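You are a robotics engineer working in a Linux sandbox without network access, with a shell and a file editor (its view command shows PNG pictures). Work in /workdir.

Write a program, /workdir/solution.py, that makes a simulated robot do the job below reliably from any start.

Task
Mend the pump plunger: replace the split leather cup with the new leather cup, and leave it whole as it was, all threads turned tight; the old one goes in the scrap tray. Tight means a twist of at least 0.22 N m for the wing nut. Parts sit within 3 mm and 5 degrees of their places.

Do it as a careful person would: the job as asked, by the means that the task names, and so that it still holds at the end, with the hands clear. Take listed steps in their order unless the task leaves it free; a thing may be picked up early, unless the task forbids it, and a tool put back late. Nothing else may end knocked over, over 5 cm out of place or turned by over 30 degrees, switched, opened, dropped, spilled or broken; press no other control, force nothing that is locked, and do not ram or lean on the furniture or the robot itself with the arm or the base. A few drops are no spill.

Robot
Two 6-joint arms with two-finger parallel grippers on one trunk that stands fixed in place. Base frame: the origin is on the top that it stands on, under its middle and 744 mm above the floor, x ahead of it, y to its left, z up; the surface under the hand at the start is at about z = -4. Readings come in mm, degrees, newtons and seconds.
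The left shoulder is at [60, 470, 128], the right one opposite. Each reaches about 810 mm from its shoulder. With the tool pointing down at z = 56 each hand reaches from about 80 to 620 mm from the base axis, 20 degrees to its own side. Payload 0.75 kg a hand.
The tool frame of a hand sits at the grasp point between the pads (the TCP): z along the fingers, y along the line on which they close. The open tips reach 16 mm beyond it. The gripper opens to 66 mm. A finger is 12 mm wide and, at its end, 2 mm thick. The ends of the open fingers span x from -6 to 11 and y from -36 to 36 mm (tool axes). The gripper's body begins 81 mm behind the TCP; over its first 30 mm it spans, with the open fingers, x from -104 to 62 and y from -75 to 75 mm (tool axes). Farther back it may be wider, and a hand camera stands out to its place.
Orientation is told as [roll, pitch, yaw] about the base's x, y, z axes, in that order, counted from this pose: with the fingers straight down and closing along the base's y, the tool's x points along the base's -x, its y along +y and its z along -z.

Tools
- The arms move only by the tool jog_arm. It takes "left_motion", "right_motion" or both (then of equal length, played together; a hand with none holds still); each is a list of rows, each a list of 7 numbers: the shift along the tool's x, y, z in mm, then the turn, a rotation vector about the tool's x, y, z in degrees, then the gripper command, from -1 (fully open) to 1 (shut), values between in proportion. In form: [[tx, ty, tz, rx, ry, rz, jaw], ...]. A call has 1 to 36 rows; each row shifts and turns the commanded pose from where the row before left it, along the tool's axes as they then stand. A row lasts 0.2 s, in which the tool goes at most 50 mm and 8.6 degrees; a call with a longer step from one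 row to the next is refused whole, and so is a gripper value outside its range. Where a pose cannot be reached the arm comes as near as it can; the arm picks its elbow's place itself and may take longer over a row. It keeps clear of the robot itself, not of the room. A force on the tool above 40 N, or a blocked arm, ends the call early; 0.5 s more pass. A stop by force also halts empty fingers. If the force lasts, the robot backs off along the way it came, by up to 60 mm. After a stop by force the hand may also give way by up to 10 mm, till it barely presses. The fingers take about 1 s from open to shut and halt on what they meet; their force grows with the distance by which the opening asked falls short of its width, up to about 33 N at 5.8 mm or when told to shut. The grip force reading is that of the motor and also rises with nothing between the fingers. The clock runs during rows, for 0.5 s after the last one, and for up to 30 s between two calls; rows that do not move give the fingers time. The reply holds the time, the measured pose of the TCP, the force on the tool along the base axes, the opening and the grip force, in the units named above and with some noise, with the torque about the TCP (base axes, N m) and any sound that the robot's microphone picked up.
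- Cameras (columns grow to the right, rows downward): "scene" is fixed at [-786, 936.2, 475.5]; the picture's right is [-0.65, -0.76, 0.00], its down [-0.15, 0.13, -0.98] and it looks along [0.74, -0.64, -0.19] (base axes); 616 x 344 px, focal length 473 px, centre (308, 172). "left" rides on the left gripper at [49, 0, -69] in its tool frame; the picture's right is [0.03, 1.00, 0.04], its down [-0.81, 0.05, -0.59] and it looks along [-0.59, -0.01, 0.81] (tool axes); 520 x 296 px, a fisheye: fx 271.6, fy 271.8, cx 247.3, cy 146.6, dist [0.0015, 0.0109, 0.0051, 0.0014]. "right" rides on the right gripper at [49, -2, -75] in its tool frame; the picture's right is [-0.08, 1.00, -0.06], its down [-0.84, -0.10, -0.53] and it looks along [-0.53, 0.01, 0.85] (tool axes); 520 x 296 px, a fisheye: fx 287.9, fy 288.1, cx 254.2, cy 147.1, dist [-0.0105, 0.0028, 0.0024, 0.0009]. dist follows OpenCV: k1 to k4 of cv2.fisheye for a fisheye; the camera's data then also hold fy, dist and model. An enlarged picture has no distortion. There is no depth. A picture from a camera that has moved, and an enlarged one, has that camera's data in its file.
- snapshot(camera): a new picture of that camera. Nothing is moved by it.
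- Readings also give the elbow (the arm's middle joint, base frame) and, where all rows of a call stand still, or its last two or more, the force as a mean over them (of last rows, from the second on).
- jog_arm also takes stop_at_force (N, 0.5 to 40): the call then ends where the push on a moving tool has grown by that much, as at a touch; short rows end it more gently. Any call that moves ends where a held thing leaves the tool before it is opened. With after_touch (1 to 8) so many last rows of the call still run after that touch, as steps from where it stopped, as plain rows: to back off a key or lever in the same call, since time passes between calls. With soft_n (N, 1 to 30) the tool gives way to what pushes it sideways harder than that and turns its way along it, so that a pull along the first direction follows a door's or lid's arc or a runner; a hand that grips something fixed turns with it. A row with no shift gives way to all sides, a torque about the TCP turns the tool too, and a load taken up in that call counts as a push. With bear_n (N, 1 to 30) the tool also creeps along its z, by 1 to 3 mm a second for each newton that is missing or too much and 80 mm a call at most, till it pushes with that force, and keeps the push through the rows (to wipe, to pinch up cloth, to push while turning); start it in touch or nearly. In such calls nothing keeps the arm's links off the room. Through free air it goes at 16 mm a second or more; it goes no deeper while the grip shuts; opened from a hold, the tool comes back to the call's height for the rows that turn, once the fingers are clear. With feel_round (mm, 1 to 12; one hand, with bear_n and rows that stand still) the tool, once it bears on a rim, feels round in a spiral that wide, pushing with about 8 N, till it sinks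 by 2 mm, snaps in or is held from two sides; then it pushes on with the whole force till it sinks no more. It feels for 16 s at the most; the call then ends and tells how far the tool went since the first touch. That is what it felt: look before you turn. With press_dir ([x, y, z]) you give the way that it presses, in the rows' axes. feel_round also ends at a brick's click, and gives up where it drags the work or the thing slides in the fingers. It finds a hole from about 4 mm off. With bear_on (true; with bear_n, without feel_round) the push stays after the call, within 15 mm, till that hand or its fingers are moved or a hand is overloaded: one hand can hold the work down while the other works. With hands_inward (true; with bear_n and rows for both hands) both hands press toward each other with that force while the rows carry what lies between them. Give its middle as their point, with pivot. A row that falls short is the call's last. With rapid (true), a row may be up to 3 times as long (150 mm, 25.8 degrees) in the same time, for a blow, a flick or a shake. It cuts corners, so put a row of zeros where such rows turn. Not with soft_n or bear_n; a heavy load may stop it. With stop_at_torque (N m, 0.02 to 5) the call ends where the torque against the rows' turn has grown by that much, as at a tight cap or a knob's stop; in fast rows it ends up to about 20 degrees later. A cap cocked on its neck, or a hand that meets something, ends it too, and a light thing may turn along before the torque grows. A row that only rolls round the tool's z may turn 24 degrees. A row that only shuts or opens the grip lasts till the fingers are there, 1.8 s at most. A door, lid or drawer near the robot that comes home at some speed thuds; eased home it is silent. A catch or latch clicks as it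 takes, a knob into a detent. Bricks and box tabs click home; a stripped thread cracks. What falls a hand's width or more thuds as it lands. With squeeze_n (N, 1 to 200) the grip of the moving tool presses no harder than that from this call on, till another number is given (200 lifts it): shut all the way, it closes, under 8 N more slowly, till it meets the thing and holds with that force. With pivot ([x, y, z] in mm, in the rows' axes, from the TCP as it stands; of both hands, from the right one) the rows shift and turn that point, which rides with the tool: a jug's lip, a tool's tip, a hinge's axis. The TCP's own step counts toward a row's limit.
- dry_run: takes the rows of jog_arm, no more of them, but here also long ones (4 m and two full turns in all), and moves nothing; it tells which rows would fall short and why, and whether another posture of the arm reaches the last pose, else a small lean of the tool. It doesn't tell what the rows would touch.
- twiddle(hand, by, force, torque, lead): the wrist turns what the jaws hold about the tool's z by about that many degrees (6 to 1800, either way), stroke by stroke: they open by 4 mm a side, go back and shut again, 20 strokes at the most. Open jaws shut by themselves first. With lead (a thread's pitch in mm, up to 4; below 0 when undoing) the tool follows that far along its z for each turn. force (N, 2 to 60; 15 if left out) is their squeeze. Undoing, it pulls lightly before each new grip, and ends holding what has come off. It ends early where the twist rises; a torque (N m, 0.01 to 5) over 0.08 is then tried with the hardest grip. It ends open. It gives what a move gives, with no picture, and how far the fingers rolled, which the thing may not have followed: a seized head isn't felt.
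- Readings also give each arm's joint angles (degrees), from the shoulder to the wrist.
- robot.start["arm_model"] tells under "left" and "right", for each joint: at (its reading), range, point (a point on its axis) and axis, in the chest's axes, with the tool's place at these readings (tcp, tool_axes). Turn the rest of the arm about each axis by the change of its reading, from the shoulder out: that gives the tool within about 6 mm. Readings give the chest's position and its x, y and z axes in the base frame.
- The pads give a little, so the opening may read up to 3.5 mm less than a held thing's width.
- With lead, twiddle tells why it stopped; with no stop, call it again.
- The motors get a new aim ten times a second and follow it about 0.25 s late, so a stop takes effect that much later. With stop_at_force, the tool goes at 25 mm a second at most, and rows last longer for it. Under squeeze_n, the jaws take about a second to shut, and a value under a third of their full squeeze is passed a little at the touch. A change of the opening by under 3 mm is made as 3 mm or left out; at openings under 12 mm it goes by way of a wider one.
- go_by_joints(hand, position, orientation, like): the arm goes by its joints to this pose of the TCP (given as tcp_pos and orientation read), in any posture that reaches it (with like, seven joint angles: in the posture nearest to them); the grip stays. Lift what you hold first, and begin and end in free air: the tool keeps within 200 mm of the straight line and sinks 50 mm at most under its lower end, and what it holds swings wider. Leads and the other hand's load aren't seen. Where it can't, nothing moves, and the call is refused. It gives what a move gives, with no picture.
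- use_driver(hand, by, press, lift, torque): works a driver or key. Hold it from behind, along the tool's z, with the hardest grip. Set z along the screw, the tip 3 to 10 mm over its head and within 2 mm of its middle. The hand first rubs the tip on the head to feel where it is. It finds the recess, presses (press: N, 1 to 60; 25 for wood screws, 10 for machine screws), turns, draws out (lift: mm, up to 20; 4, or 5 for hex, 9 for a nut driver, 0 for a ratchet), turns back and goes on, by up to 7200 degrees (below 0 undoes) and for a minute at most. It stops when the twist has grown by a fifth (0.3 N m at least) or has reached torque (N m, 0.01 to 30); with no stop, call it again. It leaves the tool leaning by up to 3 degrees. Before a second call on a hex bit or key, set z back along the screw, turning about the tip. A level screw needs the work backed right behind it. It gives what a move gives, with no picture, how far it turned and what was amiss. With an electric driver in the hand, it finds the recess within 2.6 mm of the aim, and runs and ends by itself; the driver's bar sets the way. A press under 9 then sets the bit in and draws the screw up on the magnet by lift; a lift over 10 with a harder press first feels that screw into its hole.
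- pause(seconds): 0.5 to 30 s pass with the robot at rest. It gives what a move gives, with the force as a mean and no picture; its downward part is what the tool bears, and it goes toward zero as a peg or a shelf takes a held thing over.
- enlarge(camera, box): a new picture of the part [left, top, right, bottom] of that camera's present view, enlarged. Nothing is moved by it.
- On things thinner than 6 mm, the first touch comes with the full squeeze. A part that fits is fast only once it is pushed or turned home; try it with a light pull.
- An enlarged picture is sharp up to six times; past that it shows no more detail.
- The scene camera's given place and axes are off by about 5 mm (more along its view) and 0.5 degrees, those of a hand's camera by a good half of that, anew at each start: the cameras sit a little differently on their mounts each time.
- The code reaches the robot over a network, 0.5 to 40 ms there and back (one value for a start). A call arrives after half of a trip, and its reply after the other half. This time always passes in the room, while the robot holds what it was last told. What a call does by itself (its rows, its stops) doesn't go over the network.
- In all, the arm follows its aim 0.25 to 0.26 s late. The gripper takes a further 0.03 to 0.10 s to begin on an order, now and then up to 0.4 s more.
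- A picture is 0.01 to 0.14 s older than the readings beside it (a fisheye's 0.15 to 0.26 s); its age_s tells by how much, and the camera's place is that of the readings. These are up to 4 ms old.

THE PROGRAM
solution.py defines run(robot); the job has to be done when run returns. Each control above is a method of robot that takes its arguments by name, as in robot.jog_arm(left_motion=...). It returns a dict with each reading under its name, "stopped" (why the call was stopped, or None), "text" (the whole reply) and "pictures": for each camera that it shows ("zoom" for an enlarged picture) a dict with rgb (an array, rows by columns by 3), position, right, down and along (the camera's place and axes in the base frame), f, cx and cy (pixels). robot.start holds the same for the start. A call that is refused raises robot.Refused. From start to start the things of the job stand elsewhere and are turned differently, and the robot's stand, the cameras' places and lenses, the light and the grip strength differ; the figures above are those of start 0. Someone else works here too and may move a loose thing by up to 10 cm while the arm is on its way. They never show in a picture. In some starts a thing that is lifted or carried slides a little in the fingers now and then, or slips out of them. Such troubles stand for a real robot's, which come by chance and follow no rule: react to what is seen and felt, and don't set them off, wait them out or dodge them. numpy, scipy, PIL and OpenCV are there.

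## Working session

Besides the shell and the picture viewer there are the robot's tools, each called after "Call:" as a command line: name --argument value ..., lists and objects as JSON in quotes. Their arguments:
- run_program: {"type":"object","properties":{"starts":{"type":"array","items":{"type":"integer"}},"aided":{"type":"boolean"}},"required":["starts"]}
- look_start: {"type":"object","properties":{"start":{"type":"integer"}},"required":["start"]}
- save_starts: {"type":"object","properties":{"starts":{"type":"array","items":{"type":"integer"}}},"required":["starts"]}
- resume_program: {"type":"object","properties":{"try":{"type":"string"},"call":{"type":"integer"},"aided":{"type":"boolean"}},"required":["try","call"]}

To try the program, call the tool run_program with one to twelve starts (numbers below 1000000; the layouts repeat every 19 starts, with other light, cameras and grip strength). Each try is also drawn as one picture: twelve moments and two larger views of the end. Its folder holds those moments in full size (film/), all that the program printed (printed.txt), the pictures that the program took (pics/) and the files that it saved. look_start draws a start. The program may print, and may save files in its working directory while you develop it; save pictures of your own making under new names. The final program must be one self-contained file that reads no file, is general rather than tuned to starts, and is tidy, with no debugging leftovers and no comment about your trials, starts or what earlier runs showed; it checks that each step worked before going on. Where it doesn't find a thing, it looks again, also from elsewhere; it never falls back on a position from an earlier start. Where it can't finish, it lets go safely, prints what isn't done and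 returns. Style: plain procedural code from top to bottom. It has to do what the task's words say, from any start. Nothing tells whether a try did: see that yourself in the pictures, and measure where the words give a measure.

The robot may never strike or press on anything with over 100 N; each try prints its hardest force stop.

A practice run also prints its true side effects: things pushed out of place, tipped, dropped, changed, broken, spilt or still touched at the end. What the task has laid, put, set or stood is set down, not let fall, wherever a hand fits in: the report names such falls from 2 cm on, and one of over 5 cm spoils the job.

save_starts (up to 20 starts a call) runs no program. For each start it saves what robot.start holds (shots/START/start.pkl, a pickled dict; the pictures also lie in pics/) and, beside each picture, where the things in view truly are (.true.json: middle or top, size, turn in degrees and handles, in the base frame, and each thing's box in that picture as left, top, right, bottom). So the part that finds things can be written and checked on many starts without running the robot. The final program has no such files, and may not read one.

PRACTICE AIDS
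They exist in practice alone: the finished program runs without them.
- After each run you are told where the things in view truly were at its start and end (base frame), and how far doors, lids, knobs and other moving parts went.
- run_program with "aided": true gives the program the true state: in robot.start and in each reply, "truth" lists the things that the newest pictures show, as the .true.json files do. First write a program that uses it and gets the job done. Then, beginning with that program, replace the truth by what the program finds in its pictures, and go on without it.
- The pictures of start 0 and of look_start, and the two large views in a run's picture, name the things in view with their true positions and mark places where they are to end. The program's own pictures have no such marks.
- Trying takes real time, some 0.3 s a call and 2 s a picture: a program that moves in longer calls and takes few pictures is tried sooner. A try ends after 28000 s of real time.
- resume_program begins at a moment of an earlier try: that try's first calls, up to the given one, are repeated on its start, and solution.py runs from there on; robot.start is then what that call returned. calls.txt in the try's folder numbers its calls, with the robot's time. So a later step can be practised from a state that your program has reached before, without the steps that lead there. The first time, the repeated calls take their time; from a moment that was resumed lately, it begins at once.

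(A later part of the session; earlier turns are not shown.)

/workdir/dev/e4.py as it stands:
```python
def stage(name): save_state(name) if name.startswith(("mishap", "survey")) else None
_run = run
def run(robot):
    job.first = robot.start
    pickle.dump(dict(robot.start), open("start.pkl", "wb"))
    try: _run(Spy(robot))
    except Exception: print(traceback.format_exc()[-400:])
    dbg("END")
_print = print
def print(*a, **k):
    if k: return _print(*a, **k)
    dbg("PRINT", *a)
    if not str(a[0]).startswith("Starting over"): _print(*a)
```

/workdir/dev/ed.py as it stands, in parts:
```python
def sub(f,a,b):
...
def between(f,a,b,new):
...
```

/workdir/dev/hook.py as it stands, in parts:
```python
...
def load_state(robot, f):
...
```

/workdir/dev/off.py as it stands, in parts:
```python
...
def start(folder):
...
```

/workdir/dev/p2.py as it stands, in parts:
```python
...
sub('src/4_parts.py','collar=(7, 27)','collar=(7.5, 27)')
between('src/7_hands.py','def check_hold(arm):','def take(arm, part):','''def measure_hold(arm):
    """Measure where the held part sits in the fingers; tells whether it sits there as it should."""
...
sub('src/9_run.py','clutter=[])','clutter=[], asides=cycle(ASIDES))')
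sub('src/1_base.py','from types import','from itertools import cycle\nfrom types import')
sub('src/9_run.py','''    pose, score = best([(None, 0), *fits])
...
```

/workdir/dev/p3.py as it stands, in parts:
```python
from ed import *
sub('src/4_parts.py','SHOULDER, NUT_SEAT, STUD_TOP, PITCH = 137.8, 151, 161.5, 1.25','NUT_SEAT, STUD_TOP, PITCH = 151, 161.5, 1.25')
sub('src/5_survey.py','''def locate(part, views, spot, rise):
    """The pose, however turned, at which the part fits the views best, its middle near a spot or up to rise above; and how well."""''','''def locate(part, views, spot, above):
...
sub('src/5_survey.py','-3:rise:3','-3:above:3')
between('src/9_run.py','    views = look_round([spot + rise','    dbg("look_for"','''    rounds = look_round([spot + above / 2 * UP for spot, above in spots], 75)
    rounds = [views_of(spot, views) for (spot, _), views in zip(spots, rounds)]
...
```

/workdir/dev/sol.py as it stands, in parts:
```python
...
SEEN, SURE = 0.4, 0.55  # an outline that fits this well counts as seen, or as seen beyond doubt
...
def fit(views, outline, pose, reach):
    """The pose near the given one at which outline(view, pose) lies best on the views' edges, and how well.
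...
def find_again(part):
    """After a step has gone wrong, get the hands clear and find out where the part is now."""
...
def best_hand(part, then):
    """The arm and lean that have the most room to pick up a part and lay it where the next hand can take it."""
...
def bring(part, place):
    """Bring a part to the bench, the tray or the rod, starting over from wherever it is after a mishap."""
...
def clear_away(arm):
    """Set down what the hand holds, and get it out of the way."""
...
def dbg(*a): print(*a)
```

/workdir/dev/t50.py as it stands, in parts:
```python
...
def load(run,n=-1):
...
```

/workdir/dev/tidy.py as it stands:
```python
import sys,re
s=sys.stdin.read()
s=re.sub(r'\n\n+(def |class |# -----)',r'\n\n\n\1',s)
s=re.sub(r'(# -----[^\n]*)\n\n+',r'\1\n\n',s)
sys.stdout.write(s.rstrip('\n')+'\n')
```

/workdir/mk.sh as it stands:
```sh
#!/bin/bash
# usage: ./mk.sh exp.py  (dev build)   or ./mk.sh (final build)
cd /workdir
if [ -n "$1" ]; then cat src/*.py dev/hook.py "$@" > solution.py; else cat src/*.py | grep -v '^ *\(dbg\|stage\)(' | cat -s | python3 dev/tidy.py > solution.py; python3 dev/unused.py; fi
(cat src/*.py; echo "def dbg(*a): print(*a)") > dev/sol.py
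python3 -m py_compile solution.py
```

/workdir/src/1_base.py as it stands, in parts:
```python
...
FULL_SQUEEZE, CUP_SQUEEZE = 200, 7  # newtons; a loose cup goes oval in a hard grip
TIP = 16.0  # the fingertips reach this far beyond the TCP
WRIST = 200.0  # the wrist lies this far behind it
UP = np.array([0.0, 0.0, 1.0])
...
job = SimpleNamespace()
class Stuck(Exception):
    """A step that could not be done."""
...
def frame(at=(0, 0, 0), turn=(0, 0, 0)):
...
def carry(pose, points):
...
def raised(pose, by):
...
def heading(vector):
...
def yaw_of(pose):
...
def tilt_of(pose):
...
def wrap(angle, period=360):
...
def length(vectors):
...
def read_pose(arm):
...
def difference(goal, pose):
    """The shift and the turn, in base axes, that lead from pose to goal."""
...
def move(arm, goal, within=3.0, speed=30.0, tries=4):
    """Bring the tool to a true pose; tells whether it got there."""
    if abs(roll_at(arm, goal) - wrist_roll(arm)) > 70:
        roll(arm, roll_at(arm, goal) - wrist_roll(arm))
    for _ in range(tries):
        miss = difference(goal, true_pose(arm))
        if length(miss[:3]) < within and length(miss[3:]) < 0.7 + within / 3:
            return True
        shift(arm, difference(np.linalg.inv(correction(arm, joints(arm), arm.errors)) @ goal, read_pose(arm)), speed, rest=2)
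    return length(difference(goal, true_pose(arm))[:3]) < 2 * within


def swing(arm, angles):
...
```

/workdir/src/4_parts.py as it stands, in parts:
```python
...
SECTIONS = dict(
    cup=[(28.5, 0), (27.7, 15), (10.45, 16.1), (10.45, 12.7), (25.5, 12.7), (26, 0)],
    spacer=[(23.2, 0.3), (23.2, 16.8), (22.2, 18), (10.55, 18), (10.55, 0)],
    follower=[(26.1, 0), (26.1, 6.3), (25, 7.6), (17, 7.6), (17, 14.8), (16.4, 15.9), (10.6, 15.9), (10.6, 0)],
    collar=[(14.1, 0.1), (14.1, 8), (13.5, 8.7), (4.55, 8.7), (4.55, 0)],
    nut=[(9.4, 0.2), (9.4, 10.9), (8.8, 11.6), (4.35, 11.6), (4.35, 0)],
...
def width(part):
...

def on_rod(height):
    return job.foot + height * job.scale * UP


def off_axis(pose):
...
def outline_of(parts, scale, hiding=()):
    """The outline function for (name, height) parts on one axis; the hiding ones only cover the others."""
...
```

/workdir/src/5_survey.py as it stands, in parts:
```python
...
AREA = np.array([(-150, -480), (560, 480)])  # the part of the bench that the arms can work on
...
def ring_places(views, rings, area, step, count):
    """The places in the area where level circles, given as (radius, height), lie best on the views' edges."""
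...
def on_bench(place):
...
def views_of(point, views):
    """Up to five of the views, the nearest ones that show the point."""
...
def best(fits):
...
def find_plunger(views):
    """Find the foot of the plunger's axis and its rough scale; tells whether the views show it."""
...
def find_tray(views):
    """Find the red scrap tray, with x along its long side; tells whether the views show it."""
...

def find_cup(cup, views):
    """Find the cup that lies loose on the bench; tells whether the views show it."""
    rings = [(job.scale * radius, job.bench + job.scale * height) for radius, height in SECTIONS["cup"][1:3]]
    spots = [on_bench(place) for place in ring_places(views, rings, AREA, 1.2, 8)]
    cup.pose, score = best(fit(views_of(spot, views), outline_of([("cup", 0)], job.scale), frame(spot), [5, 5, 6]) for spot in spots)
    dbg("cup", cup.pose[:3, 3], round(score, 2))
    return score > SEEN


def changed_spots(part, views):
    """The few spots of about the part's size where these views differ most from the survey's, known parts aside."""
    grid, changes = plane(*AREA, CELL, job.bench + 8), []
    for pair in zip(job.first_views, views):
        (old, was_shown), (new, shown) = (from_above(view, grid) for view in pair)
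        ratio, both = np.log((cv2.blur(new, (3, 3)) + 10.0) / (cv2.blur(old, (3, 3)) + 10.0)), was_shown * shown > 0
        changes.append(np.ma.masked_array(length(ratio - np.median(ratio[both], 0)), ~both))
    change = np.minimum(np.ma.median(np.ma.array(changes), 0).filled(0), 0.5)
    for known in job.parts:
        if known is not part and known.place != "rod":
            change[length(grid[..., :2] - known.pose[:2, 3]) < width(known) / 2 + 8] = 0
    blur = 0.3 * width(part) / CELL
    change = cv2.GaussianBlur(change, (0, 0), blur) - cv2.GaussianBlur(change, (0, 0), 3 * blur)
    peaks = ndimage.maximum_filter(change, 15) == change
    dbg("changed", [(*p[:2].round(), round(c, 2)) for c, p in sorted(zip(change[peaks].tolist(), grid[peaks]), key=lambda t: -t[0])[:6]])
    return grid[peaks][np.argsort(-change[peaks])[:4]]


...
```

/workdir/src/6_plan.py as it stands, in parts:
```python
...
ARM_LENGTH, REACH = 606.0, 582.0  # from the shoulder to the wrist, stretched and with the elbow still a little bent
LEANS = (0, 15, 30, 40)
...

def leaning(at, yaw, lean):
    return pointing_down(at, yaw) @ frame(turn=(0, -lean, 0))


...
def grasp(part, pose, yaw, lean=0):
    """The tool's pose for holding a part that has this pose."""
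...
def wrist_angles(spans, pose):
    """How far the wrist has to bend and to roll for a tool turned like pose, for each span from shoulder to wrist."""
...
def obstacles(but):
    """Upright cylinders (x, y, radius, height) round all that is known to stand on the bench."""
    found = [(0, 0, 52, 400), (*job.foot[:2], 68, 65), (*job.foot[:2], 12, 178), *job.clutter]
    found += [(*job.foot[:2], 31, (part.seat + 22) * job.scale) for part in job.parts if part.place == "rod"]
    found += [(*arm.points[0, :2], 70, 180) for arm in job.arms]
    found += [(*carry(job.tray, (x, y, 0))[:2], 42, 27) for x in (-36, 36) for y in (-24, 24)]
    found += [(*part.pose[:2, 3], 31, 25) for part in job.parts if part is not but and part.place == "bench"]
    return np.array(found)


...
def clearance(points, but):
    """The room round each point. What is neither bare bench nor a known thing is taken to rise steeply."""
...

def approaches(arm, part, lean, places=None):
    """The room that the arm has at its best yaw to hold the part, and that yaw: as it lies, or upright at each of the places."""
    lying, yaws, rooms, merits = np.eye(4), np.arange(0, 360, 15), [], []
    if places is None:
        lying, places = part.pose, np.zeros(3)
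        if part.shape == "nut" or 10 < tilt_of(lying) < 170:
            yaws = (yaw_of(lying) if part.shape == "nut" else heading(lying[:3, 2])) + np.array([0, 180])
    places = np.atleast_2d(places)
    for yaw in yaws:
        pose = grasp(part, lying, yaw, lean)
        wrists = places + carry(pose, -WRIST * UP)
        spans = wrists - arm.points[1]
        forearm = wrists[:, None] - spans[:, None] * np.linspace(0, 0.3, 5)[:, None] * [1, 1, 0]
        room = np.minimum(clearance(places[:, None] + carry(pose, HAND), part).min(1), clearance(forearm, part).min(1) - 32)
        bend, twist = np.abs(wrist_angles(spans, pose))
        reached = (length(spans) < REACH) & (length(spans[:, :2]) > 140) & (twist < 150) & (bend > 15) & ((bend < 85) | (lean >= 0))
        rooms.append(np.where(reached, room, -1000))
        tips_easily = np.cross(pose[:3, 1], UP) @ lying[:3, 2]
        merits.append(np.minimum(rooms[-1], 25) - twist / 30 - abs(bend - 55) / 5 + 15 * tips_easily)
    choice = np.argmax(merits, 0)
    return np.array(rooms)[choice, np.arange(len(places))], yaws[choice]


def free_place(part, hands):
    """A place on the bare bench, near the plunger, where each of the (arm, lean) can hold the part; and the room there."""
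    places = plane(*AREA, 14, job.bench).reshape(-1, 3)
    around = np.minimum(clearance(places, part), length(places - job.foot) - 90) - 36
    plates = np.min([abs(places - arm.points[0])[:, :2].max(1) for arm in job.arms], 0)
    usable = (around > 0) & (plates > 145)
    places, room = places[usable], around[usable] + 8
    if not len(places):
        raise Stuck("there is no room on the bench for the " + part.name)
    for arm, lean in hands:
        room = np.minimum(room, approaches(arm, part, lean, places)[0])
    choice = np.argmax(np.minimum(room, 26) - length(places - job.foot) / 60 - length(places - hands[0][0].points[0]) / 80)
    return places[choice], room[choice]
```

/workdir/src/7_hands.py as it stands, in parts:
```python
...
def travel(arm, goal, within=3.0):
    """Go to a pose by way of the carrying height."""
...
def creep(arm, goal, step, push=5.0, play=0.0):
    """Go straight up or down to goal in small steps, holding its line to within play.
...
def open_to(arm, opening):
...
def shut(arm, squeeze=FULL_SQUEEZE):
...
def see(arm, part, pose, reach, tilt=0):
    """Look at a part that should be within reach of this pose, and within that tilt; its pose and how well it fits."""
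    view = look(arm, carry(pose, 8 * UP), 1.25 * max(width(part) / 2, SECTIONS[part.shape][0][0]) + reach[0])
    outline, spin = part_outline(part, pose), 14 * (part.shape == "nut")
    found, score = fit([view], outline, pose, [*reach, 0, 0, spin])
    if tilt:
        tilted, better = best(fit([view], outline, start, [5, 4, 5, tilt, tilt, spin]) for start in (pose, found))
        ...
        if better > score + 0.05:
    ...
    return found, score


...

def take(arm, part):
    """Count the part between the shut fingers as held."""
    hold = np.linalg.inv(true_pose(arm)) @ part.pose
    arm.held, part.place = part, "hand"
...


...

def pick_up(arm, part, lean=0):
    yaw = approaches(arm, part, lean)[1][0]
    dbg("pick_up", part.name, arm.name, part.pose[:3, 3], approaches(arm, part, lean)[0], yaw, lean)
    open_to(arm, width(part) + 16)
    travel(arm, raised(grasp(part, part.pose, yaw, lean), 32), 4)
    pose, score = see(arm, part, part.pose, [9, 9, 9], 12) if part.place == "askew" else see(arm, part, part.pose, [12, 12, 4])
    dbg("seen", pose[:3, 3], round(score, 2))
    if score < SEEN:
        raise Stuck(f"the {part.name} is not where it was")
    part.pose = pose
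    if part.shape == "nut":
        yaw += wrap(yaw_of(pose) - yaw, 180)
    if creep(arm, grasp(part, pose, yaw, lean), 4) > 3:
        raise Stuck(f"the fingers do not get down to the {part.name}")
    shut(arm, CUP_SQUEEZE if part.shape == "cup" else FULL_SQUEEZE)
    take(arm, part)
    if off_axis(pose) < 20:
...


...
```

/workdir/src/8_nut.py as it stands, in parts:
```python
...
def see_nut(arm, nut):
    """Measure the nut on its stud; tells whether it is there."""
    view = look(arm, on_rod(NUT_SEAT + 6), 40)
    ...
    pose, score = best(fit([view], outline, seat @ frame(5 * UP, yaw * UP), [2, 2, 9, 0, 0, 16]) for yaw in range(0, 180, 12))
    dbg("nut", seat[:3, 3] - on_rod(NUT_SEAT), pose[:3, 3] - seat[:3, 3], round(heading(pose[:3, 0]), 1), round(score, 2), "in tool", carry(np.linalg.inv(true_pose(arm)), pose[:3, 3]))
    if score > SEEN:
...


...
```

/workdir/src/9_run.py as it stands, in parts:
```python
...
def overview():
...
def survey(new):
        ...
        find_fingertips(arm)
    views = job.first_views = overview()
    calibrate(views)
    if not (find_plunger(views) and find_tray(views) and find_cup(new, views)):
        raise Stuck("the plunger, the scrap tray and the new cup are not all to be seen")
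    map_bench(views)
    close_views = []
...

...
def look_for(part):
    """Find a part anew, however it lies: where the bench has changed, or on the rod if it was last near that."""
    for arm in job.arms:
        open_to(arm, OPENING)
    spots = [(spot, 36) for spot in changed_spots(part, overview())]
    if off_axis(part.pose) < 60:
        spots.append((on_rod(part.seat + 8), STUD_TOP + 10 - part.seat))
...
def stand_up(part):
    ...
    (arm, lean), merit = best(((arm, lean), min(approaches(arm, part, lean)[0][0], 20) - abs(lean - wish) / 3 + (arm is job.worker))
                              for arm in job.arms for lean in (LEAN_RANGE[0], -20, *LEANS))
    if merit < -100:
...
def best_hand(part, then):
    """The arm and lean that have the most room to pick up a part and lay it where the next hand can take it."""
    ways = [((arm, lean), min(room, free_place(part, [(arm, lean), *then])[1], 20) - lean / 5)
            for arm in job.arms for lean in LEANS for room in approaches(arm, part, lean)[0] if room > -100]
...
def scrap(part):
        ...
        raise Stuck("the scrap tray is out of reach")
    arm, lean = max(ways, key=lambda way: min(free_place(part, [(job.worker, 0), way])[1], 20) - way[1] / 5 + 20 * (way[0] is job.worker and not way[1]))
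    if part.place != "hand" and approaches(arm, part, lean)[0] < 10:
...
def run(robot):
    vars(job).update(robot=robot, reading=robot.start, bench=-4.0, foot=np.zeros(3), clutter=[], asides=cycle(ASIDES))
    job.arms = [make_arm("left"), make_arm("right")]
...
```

```bash
cd /workdir && cat > dev/p4.py <<'E'
from ed import *
f='src/6_plan.py'
between(f,'LEANS = ','\n\ndef leaning','''LEANS = {0: 0, 15: 3, 24: 5, 32: 6, 40: 8, -12: 8, -24: 10, -40: 13}  # each with the room that it has to gain to be chosen
LEAN_RANGE = (-40, 50)  # beyond these the hand's bracket or its camera would touch the bench
OPEN_FINGERS = np.array([(x, side * y, z) for side in (-1, 1) for x, y, z in [
    (-3, 36, 14), (9, 36, 14), (-7, 42, 0), (12, 42, 0), (-16, 54, -34), (20, 54, -34)]])
HAND_BODY = np.array([(x, side * y, z) for side in (-1, 1) for xs, ys, z in [
    ((42, 62), (6, 18), -66), ((-30, 0, 30), (15, 45, 60, 75), -81), ((-104, -82, -60), (8, 22), -95),
    ((-100, -60, -20, 30), (10, 28), -140)] for x in xs for y in ys])
''')
sub(f,'''(*part.pose[:2, 3], 31, 25)''','''(*part.pose[:2, 3], radius_of(part) + 3, 25)''')
between(f,'def approaches(','def free_place','''def approaches(arm, part, lean, places=None):
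    """The room that the arm has at its best yaw to hold the part, and that yaw: as it lies, or upright at each of the places.

    Lack of room weighs far more at the hand's body than at the fingers. A pose that has been blocked before has less.
    """
    lying, yaws, rooms, merits = np.eye(4), np.arange(0, 360, 15), [], []
    if places is None:
        lying, places = part.pose, np.zeros(3)
        if part.shape == "nut" or 10 < tilt_of(lying) < 170:
            yaws = (yaw_of(lying) if part.shape == "nut" else heading(lying[:3, 2])) + np.array([0, 180])
    places = np.atleast_2d(places)
    for yaw in yaws:
        pose = grasp(part, lying, yaw, lean)
        wrists = places + carry(pose, -WRIST * UP)
        spans = wrists - arm.points[1]
        forearm = wrists[:, None] - spans[:, None] * np.linspace(0, 0.3, 5)[:, None] * [1, 1, 0]
        fingers, body = (clearance(places[:, None] + carry(pose, points), part).min(1) for points in (OPEN_FINGERS, HAND_BODY))
        body = np.minimum(body, clearance(forearm, part).min(1) - 32)
        room = np.min([fingers, body, 5 * body - 20], 0) - 30 * sum(length(difference(pose, old)) < 20 for old in job.blocked)
        bend, twist = np.abs(wrist_angles(spans, pose))
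        reached = (length(spans) < REACH) & (length(spans[:, :2]) > 140) & (twist < 150) & (bend > 15) & ((bend < 85) | (lean >= 0))
        rooms.append(np.where(reached, room, -1000))
        tips_easily = np.cross(pose[:3, 1], UP) @ lying[:3, 2]
        merits.append(np.minimum(rooms[-1], 25) - twist / 30 - abs(bend - 55) / 5 + 15 * tips_easily)
    choice = np.argmax(merits, 0)
    return np.array(rooms)[choice, np.arange(len(places))], yaws[choice]


''')
sub('src/4_parts.py','''def on_rod(height):''','''def radius_of(part):
    return max(width(part) / 2, job.scale * SECTIONS[part.shape][0][0])


def on_rod(height):''')
f='src/7_hands.py'
sub(f,'1.25 * max(width(part) / 2, SECTIONS[part.shape][0][0]) + reach[0]','1.25 * radius_of(part) + reach[0]')
between(f,'def pick_up(','    shut(arm, CUP_SQUEEZE if part.shape','''def pick_up(arm, part, lean=0):
    yaw = approaches(arm, part, lean)[1][0]
    dbg("pick_up", part.name, arm.name, part.pose[:3, 3], approaches(arm, part, lean)[0], yaw, lean)
    job.blocked.append(grasp(part, part.pose, yaw, lean))
    open_to(arm, width(part) + 16)
    travel(arm, raised(job.blocked[-1], 32), 4)
    pose, score = see(arm, part, part.pose, [9, 9, 9], 12) if part.place == "askew" else see(arm, part, part.pose, [12, 12, 4])
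    dbg("seen", pose[:3, 3], round(score, 2))
    if score < SEEN:
        raise Stuck(f"the {part.name} is not where it was")
    part.pose = pose
    if part.shape == "nut":
        yaw += wrap(yaw_of(pose) - yaw, 180)
    if creep(arm, grasp(part, pose, yaw, lean), 4) > 3:
        raise Stuck(f"the fingers do not get down to the {part.name}")
''')
sub(f,'''    take(arm, part)
    if off_axis(pose) < 20:''','''    take(arm, part)
    job.blocked.pop()
    if off_axis(pose) < 20:''')
for f in ('src/7_hands.py','src/6_plan.py'):
    sub(f,'job.blocked','job.failed_grasps')
sub('src/6_plan.py','A pose that has been blocked before has less.','A grasp that has failed before is given less.')
sub('src/7_hands.py','''    job.failed_grasps.append(grasp(part, part.pose, yaw, lean))
    open_to(arm, width(part) + 16)
    travel(arm, raised(job.failed_grasps[-1], 32), 4)''','''    plan = grasp(part, part.pose, yaw, lean)
    job.failed_grasps.append(plan)  # struck off again once the part is held
    open_to(arm, width(part) + 16)
    travel(arm, raised(plan, 32), 4)''')
f='src/9_run.py'
sub(f,'clutter=[],','clutter=[], failed_grasps=[],')
sub(f,'for arm in job.arms for lean in (LEAN_RANGE[0], -20, *LEANS))','for arm in job.arms for lean in LEANS)')
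sub(f,'[1], 20) - lean / 5)','[1], 20) - LEANS[lean])')
sub(f,'''    arm, lean = max(ways, key=lambda way: min(free_place(part, [(job.worker, 0), way])[1], 20) - way[1] / 5 + 20 * (way[0] is job.worker and not way[1]))''',
'''    direct = [(arm, lean) for arm, lean in ways if arm is job.worker and not lean]
    arm, lean = max(direct or ways, key=lambda way: min(free_place(part, [(job.worker, 0), way])[1], 20) - LEANS[way[1]])''')
# searching
f='src/5_survey.py'
between(f,'def find_cup(','def changed_spots','''def is_taken(spots, but):
    """Whether each of the spots lies on a loose part other than this one."""
    others = [part for part in job.parts if part is not but and part.place != "rod"]
    return sum(length(spots[..., :2] - part.pose[:2, 3]) < radius_of(part) + 6 for part in others) > 0


def standing(part, views):
    """The pose, upright on the bench, at which the part fits the views best; and how well."""
    rings = [(job.scale * radius, job.bench + job.scale * height) for radius, height in SECTIONS[part.shape][1:3]]
    spots = [on_bench(place) for place in ring_places(views, rings, AREA, 1.2, 8)]
    fits = [fit(views_of(spot, views), outline_of([(part.shape, 0)], job.scale), frame(spot), [5, 5, 6]) for spot in spots]
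    return best((pose, score - is_taken(pose[:3, 3], part)) for pose, score in fits)


''')
sub(f,'''    for known in job.parts:
        if known is not part and known.place != "rod":
            change[length(grid[..., :2] - known.pose[:2, 3]) < width(known) / 2 + 8] = 0
''','''    change[is_taken(grid, part)] = 0
''')
sub(f,'return grid[peaks][np.argsort(-change[peaks])[:4]]','return grid[peaks][np.argsort(-change[peaks])[:3]]')
f='src/9_run.py'
sub(f,'''    if not (find_plunger(views) and find_tray(views) and find_cup(new, views)):
        raise Stuck("the plunger, the scrap tray and the new cup are not all to be seen")
''','''    if not (find_plunger(views) and find_tray(views)):
        raise Stuck("the plunger and the scrap tray are not both to be seen")
    new.pose, score = standing(new, views)
    dbg("cup", new.pose[:3, 3], round(score, 2))
    if score < SEEN:
        raise Stuck("the new cup is not to be seen")
''')
sub(f,'''    """Find a part anew, however it lies: where the bench has changed, or on the rod if it was last near that."""''','''    """Find a part anew, however it lies: where its shape shows, where the bench has changed, or on the rod."""''')
sub(f,'''    spots = [(spot, 36) for spot in changed_spots(part, overview())]
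''','''    views = overview()
    spots = [(spot, 36) for spot in [carry(standing(part, views)[0], 8 * UP), *changed_spots(part, views)]]
''')
# nut
sub('src/8_nut.py','''    dbg("nut", seat''','''    if score < SEEN:
        pose, score = see(arm, nut, nut.pose, [9, 9, 9], 14)
    dbg("nut", seat''')
sub('src/8_nut.py','Measure the nut on its stud; tells whether it is there.','Measure the nut on its stud or, once it is free, on top of it; tells whether it is there.')
sub('src/1_base.py','''read_pose(arm)), speed, rest=2)
''','''read_pose(arm)), speed, rest=2)
        if job.reading[arm.name + "_wrist_force"][2] > BLOCKED:
            break
''')
sub('src/1_base.py','TIP = 16.0 ','BLOCKED = 18.0  # newtons; friction alone never reads as so hard an upward push\nTIP = 16.0 ')
E
cd dev && python3 p4.py && cd .. && ./mk.sh && cat > dev/fzmax.py <<'E'
import re,glob,numpy as np
v=[]
for f in glob.glob('runs/04[13]*/moves.txt'):
    for l in open(f):
        m=re.match(r'(\d+) \S+ . (\d+) .*F \[([^\]]*)\]',l)
        if m and int(m.group(2))>=3: v.append((float(m.group(3).split(',')[2]),f[5:17],m.group(1)))
v=[x for x in v if '133' not in x[1]]
print(len(v),np.percentile([x[0] for x in v],[50,99,99.9]),sorted(v)[-14:])
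E
python3 dev/fzmax.py
```

```text
unused top: []
attrs never read: set()
1507 lines; longest 150 ; over 130: 14
14111 [-2.5    9.    12.878] [(13.0, '041_start94/', '162'), (13.2, '041_start100', '153'), (13.3, '043_start125', '1528'), (13.7, '041_start98/', '1087'), (13.9, '041_start102', '848'), (13.9, '041_start94/', '1460'), (14.0, '041_start98/', '1084'), (14.5, '043_start130', '1521'), (14.6, '041_start102', '868'), (15.0, '043_start130', '533'), (15.2, '041_start98/', '1085'), (15.3, '041_start108', '1179'), (15.6, '041_start104', '1385'), (17.1, '041_start102', '808')]
```

```bash
cd /workdir && sed -i 's/^BLOCKED = 18.0/BLOCKED = 20.0/' src/1_base.py && ./mk.sh >/dev/null && cat > dev/t51.py <<'E'
import warnings; warnings.simplefilter('ignore')
from t50 import *
import time
for run,name in (('043_start129','wing nut'),('043_start133','spacer')):
    load(run); job.failed_grasps=[]; part=[p for p in job.parts if p.name==name][0]
    for arm in job.arms:
        print(arm.name,[(lean,round(float(r[0])),round(float(y[0]))) for lean in LEANS for r,y in [approaches(arm,part,lean)]])
    t=time.time(); a,l=best_hand(part,[(job.worker,0)]); print('->',a.name,l,round(time.time()-t))
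seen=set()
for f in sorted(glob.glob('/workdir/runs/0[34][137]*/state_survey.pkl'))[::-1]:
    k=int(f.split('start')[1].split('/')[0])
    if k%19 in seen: continue
    seen.add(k%19)
    vars(job).update(pickle.load(open(f,'rb'))[0]); job.failed_grasps=[]
    new=job.parts[0]
    for p in job.parts: p.tumbled=False
    for p in job.parts[3:]: p.place='hand'
    cup=job.parts[3]; floor=job.tray[:3,3]+4*UP
    ways=[(arm.name[0]+str(lean),int(r)) for arm in job.arms for lean in LEANS for r in approaches(arm,cup,lean,floor+30*UP)[0] if r>0]
    r0=approaches(job.worker,new,0)[0][0]
    bh=best_hand(new,[(job.worker,0)]) if r0<10 else None
    print(k%19,job.worker.name[0],'new',int(r0),bh and (bh[0].name[0],bh[1],int(approaches(bh[0],new,bh[1])[0][0])),'tray',' '.join('%s:%d'%w for w in ways[:6]))
E
cd dev && python3 t51.py
```

```text
left [(0, -1000, 266), (15, -99, 266), (24, -107, 266), (32, -129, 266), (40, -191, 266), (-12, -1000, 86), (-24, -1000, 86), (-40, -129, 86)]
right [(0, -100, 86), (15, -96, 86), (24, -20, 86), (32, -1000, 86), (40, -1000, 86), (-12, -103, 86), (-24, -131, 86), (-40, -1000, 86)]
-> right 24 2
left [(0, -1000, 285), (15, -55, 270), (24, -65, 315), (32, -108, 345), (40, -60, 225), (-12, -1000, 90), (-24, -63, 135), (-40, -72, 45)]
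right [(0, -6, 135), (15, -4, 150), (24, -3, 150), (32, -3, 150), (40, -3, 150), (-12, -4, 330), (-24, -3, 330), (-40, -2, 330)]
-> right 0 10
4 l new 50 None tray r0:13 r15:11 r24:10 r32:10 r40:9 r-12:12
1 r new -1000 ('l', 0, 36) tray l24:10 l32:9 l40:9 l-24:8 r0:13 r15:11
0 r new -1000 ('l', 0, 45) tray l24:10 l32:10 l40:1 r0:13 r15:11 r24:10
18 l new 27 None tray l15:12 l24:11 l32:10 l40:10 l-24:12 r0:14
17 l new 21 None tray l24:10 l32:10 l40:9 l-24:11 l-40:10 r0:13
16 l new 16 None tray l24:10 l32:9 l40:9 l-24:11 l-40:10 r0:13
15 r new 21 None tray l0:13 l15:11 l24:10 l32:10 l40:9 l-12:12
14 l new 6 ('l', 24, 30) tray l15:11 l24:10 l32:9 l40:8 l-12:11 l-24:11
13 l new 23 None tray r0:12 r15:11 r24:10 r32:9 r40:8 r-12:11
12 l new 15 None tray l15:12 l24:11 l32:10 l40:9 l-24:10 r0:13
11 l new 25 None tray l24:11 l32:10 l40:10 l-40:11 r0:14 r15:12
10 l new 36 None tray l32:9 l40:8 l-40:10 r0:13 r15:11 r24:10
3 r new 24 None tray l0:14 l15:12 l24:11 l32:10 l40:10 l-12:13
2 l new 16 None tray r0:13 r15:11 r24:11 r32:10 r40:9 r-12:12
9 l new 21 None tray l24:10 l32:10 l40:9 l-24:11 l-40:10 r0:13
8 l new 64 None tray r0:12 r15:11 r24:10 r32:9 r40:8 r-12:11
7 l new 21 None tray l32:9 l40:9 l-40:10 r0:13 r15:11 r24:10
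6 r new 36 None tray l0:13 l15:11 l24:10 l32:9 l40:9 l-12:12
5 r new 29 None tray l0:13 l15:11 l24:10 l32:10 l40:9 l-12:12
```

```bash
cd /workdir && cat > dev/e12.py <<'E'
# resume at a mishap (state_mishapN.pkl, call N) listed in CASES and finish that one bring()
def stage(name): pass
_print = print
def print(*a, **k):
    if k: return _print(*a, **k)
    dbg("PRINT", *a)
def run(robot):
    for folder, n in CASES:
        f = "/workdir/runs/%s/state_mishap%d.pkl" % (folder, n)
        if abs(pickle.load(open(f, "rb"))[0]["reading"]["time"] - robot.start["time"]) < 1.5: break
    else: return _print("no state", robot.start["time"])
    load_state(robot, f)
    if not hasattr(job, "failed_grasps"): job.failed_grasps = []
    line = [l for l in open("/workdir/runs/%s/dbg.txt" % folder) if l.startswith("[%d " % n) and "MISHAP" in l][0].split("MISHAP ")[1]
    part = [p for p in job.parts if line.startswith(p.name)][0]
    place = line[len(part.name):].split()[0]
    try:
        try: find_again(part)
        except Stuck as e: dbg("MISHAP", e)
        bring(part, place); _print("done", part.name, place)
    except Exception: _print(traceback.format_exc()[-300:])
    for arm in job.arms: clear_away(arm)
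E
cat > dev/cases.py <<'E'
CASES = [("043_start126", 227), ("043_start129", 933), ("043_start133", 1197), ("043_start137", 628), ("043_start132", 1193)]
E
ls runs/043_start126/state_mishap227.pkl runs/043_start129/state_mishap933.pkl runs/043_start133/state_mishap1197.pkl runs/043_start137/state_mishap628.pkl runs/043_start132/state_mishap1193.pkl; ./mk.sh dev/cases.py dev/e12.py
```

```text
runs/043_start126/state_mishap227.pkl
runs/043_start129/state_mishap933.pkl
runs/043_start132/state_mishap1193.pkl
runs/043_start133/state_mishap1197.pkl
runs/043_start137/state_mishap628.pkl
```

Call:
resume_program --try "043_start126" --call 227 --aided true

```text
start 126: the program ran to its end; ended at 527 s after 162 calls; force stops 0; side effects: none; picture: runs/044_start126/film.png
truly, at the start (base frame, mm): leather cup middle [261.0, 8.0, 97.0], turned -95.0 degrees; leather cup middle [304.0, 105.0, 5.0], turned 139.0 degrees; brass follower middle [261.0, 8.0, 137.0], turned -95.0 degrees; steel collar middle [261.0, 8.0, 150.0], turned -95.0 degrees; wing nut middle [261.0, 8.0, 169.0], turned 100.0 degrees; split leather cup middle [261.0, 8.0, 120.0], turned -95.0 degrees; scrap top [158.0, -144.0, 0.0], turned -112.0 degrees; scrap tray middle [158.0, -144.0, 8.0], turned -112.0 degrees; plunger leaflet middle [533.0, 78.0, 133.0], turned -91.0 degrees
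truly, at the end (base frame, mm): leather cup middle [261.0, 8.0, 97.0], turned -95.0 degrees; brass spacer middle [261.0, 8.0, 115.0], turned -95.0 degrees; leather cup middle [304.0, 105.0, 5.0], turned 139.0 degrees; brass follower middle [261.0, 8.0, 137.0], turned -95.0 degrees; steel collar middle [261.0, 8.0, 150.0], turned -95.0 degrees; wing nut middle [194.0, 133.0, 8.0], turned -15.0 degrees; split leather cup middle [261.0, 8.0, 120.0], turned -95.0 degrees; scrap top [158.0, -144.0, 0.0], turned -112.0 degrees; scrap tray middle [158.0, -144.0, 8.0], turned -112.0 degrees
done wing nut bench
```

Call:
resume_program --try "043_start129" --call 933 --aided true

```text
start 129: the program ran to its end; ended at 1474 s after 301 calls; force stops 0; side effects: none; picture: runs/045_start129/film.png
truly, at the start (base frame, mm): leather cup middle [108.0, -71.0, 93.0], turned 89.0 degrees; brass spacer middle [108.0, -71.0, 110.0], turned 89.0 degrees; leather cup middle [9.0, -146.0, 4.0], turned 107.0 degrees; brass follower middle [108.0, -71.0, 131.0], turned 89.0 degrees; steel collar middle [108.0, -71.0, 144.0], turned 89.0 degrees; wing nut middle [108.0, -71.0, 160.0], turned 89.0 degrees; split leather cup middle [108.0, -71.0, 115.0], turned 89.0 degrees; scrap top [193.0, 135.0, 1.0], turned 100.0 degrees
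truly, at the end (base frame, mm): leather cup middle [108.0, -72.0, 93.0], turned 88.0 degrees; brass spacer middle [108.0, -71.0, 110.0], turned 80.0 degrees; leather cup middle [109.0, -72.0, 115.0], turned -34.0 degrees; brass follower middle [109.0, -71.0, 131.0], turned 85.0 degrees; steel collar middle [109.0, -71.0, 144.0], turned -19.0 degrees; wing nut middle [108.0, -71.0, 160.0], turned 27.0 degrees; split leather cup middle [192.0, 138.0, 9.0], turned 65.0 degrees; scrap top [193.0, 135.0, 1.0], turned 100.0 degrees; scrap tray middle [193.0, 135.0, 9.0], turned 100.0 degrees
done wing nut rod
```

Call:
resume_program --try "043_start133" --call 1197 --aided true

```text
start 133: the program ran to its end; ended at 1660 s after 176 calls; force stops 0; side effects: pl follower was dropped, not set down; picture: runs/046_start133/film.png
truly, at the start (base frame, mm): leather cup middle [121.0, 128.0, 4.0], turned -16.0 degrees; leather cup middle [207.0, -36.0, 113.0], turned -91.0 degrees; brass follower middle [207.0, -36.0, 129.0], turned -91.0 degrees; steel collar middle [207.0, -36.0, 141.0], turned -91.0 degrees; wing nut middle [207.0, -36.0, 157.0], turned 32.0 degrees; split leather cup middle [207.0, -36.0, 91.0], turned -91.0 degrees; scrap top [156.0, -165.0, 0.0], turned -71.0 degrees; plunger leaflet middle [489.0, -58.0, 124.0], turned -82.0 degrees; scrap tray middle [156.0, -165.0, 8.0], turned -71.0 degrees
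truly, at the end (base frame, mm): leather cup middle [207.0, -36.0, 91.0], turned -15.0 degrees; brass spacer middle [208.0, -36.0, 108.0], turned -153.0 degrees; leather cup middle [211.0, -303.0, 4.0], turned -117.0 degrees; brass follower middle [43.0, -225.0, 4.0], turned -117.0 degrees; steel collar middle [282.0, -162.0, 1.0], turned -124.0 degrees; wing nut middle [113.0, -300.0, 8.0], turned -16.0 degrees; split leather cup middle [158.0, -164.0, 8.0], turned 126.0 degrees; scrap top [156.0, -165.0, 0.0], turned -71.0 degrees; scrap tray middle [156.0, -165.0, 8.0], turned -71.0 degrees
done spacer rod
```

Call:
resume_program --try "043_start137" --call 628 --aided true

```text
start 137: the program ran to its end; ended at 942 s after 182 calls; force stops 0; side effects: none; picture: runs/047_start137/film.png
truly, at the start (base frame, mm): leather cup middle [263.0, 216.0, 7.0], turned 112.0 degrees; leather cup middle [306.0, 42.0, 116.0], turned -95.0 degrees; brass follower middle [306.0, 42.0, 131.0], turned -95.0 degrees; steel collar middle [306.0, 42.0, 144.0], turned -95.0 degrees; wing nut middle [306.0, 42.0, 160.0], turned -95.0 degrees; split leather cup middle [306.0, 42.0, 94.0], turned -95.0 degrees; scrap top [253.0, -218.0, 3.0], turned -91.0 degrees; scrap tray middle [253.0, -218.0, 11.0], turned -91.0 degrees; plunger leaflet middle [574.0, 82.0, 129.0], turned -83.0 degrees
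truly, at the end (base frame, mm): leather cup middle [306.0, 42.0, 94.0], turned 96.0 degrees; brass spacer middle [253.0, 303.0, 8.0], turned -136.0 degrees; leather cup middle [353.0, 190.0, 7.0], turned -80.0 degrees; brass follower middle [115.0, 189.0, 7.0], turned -34.0 degrees; steel collar middle [184.0, 248.0, 3.0], turned -91.0 degrees; wing nut middle [198.0, 150.0, 10.0], turned 0.0 degrees; split leather cup middle [254.0, -218.0, 11.0], turned -137.0 degrees; scrap top [253.0, -218.0, 3.0], turned -91.0 degrees; scrap tray middle [253.0, -218.0, 11.0], turned -91.0 degrees
done new cup rod
```

```bash
cd /workdir; tar czf bak/src_048.tgz src dev/*.py; ./mk.sh dev/e4.py dev/e10.py
```

```text
(no output)
```

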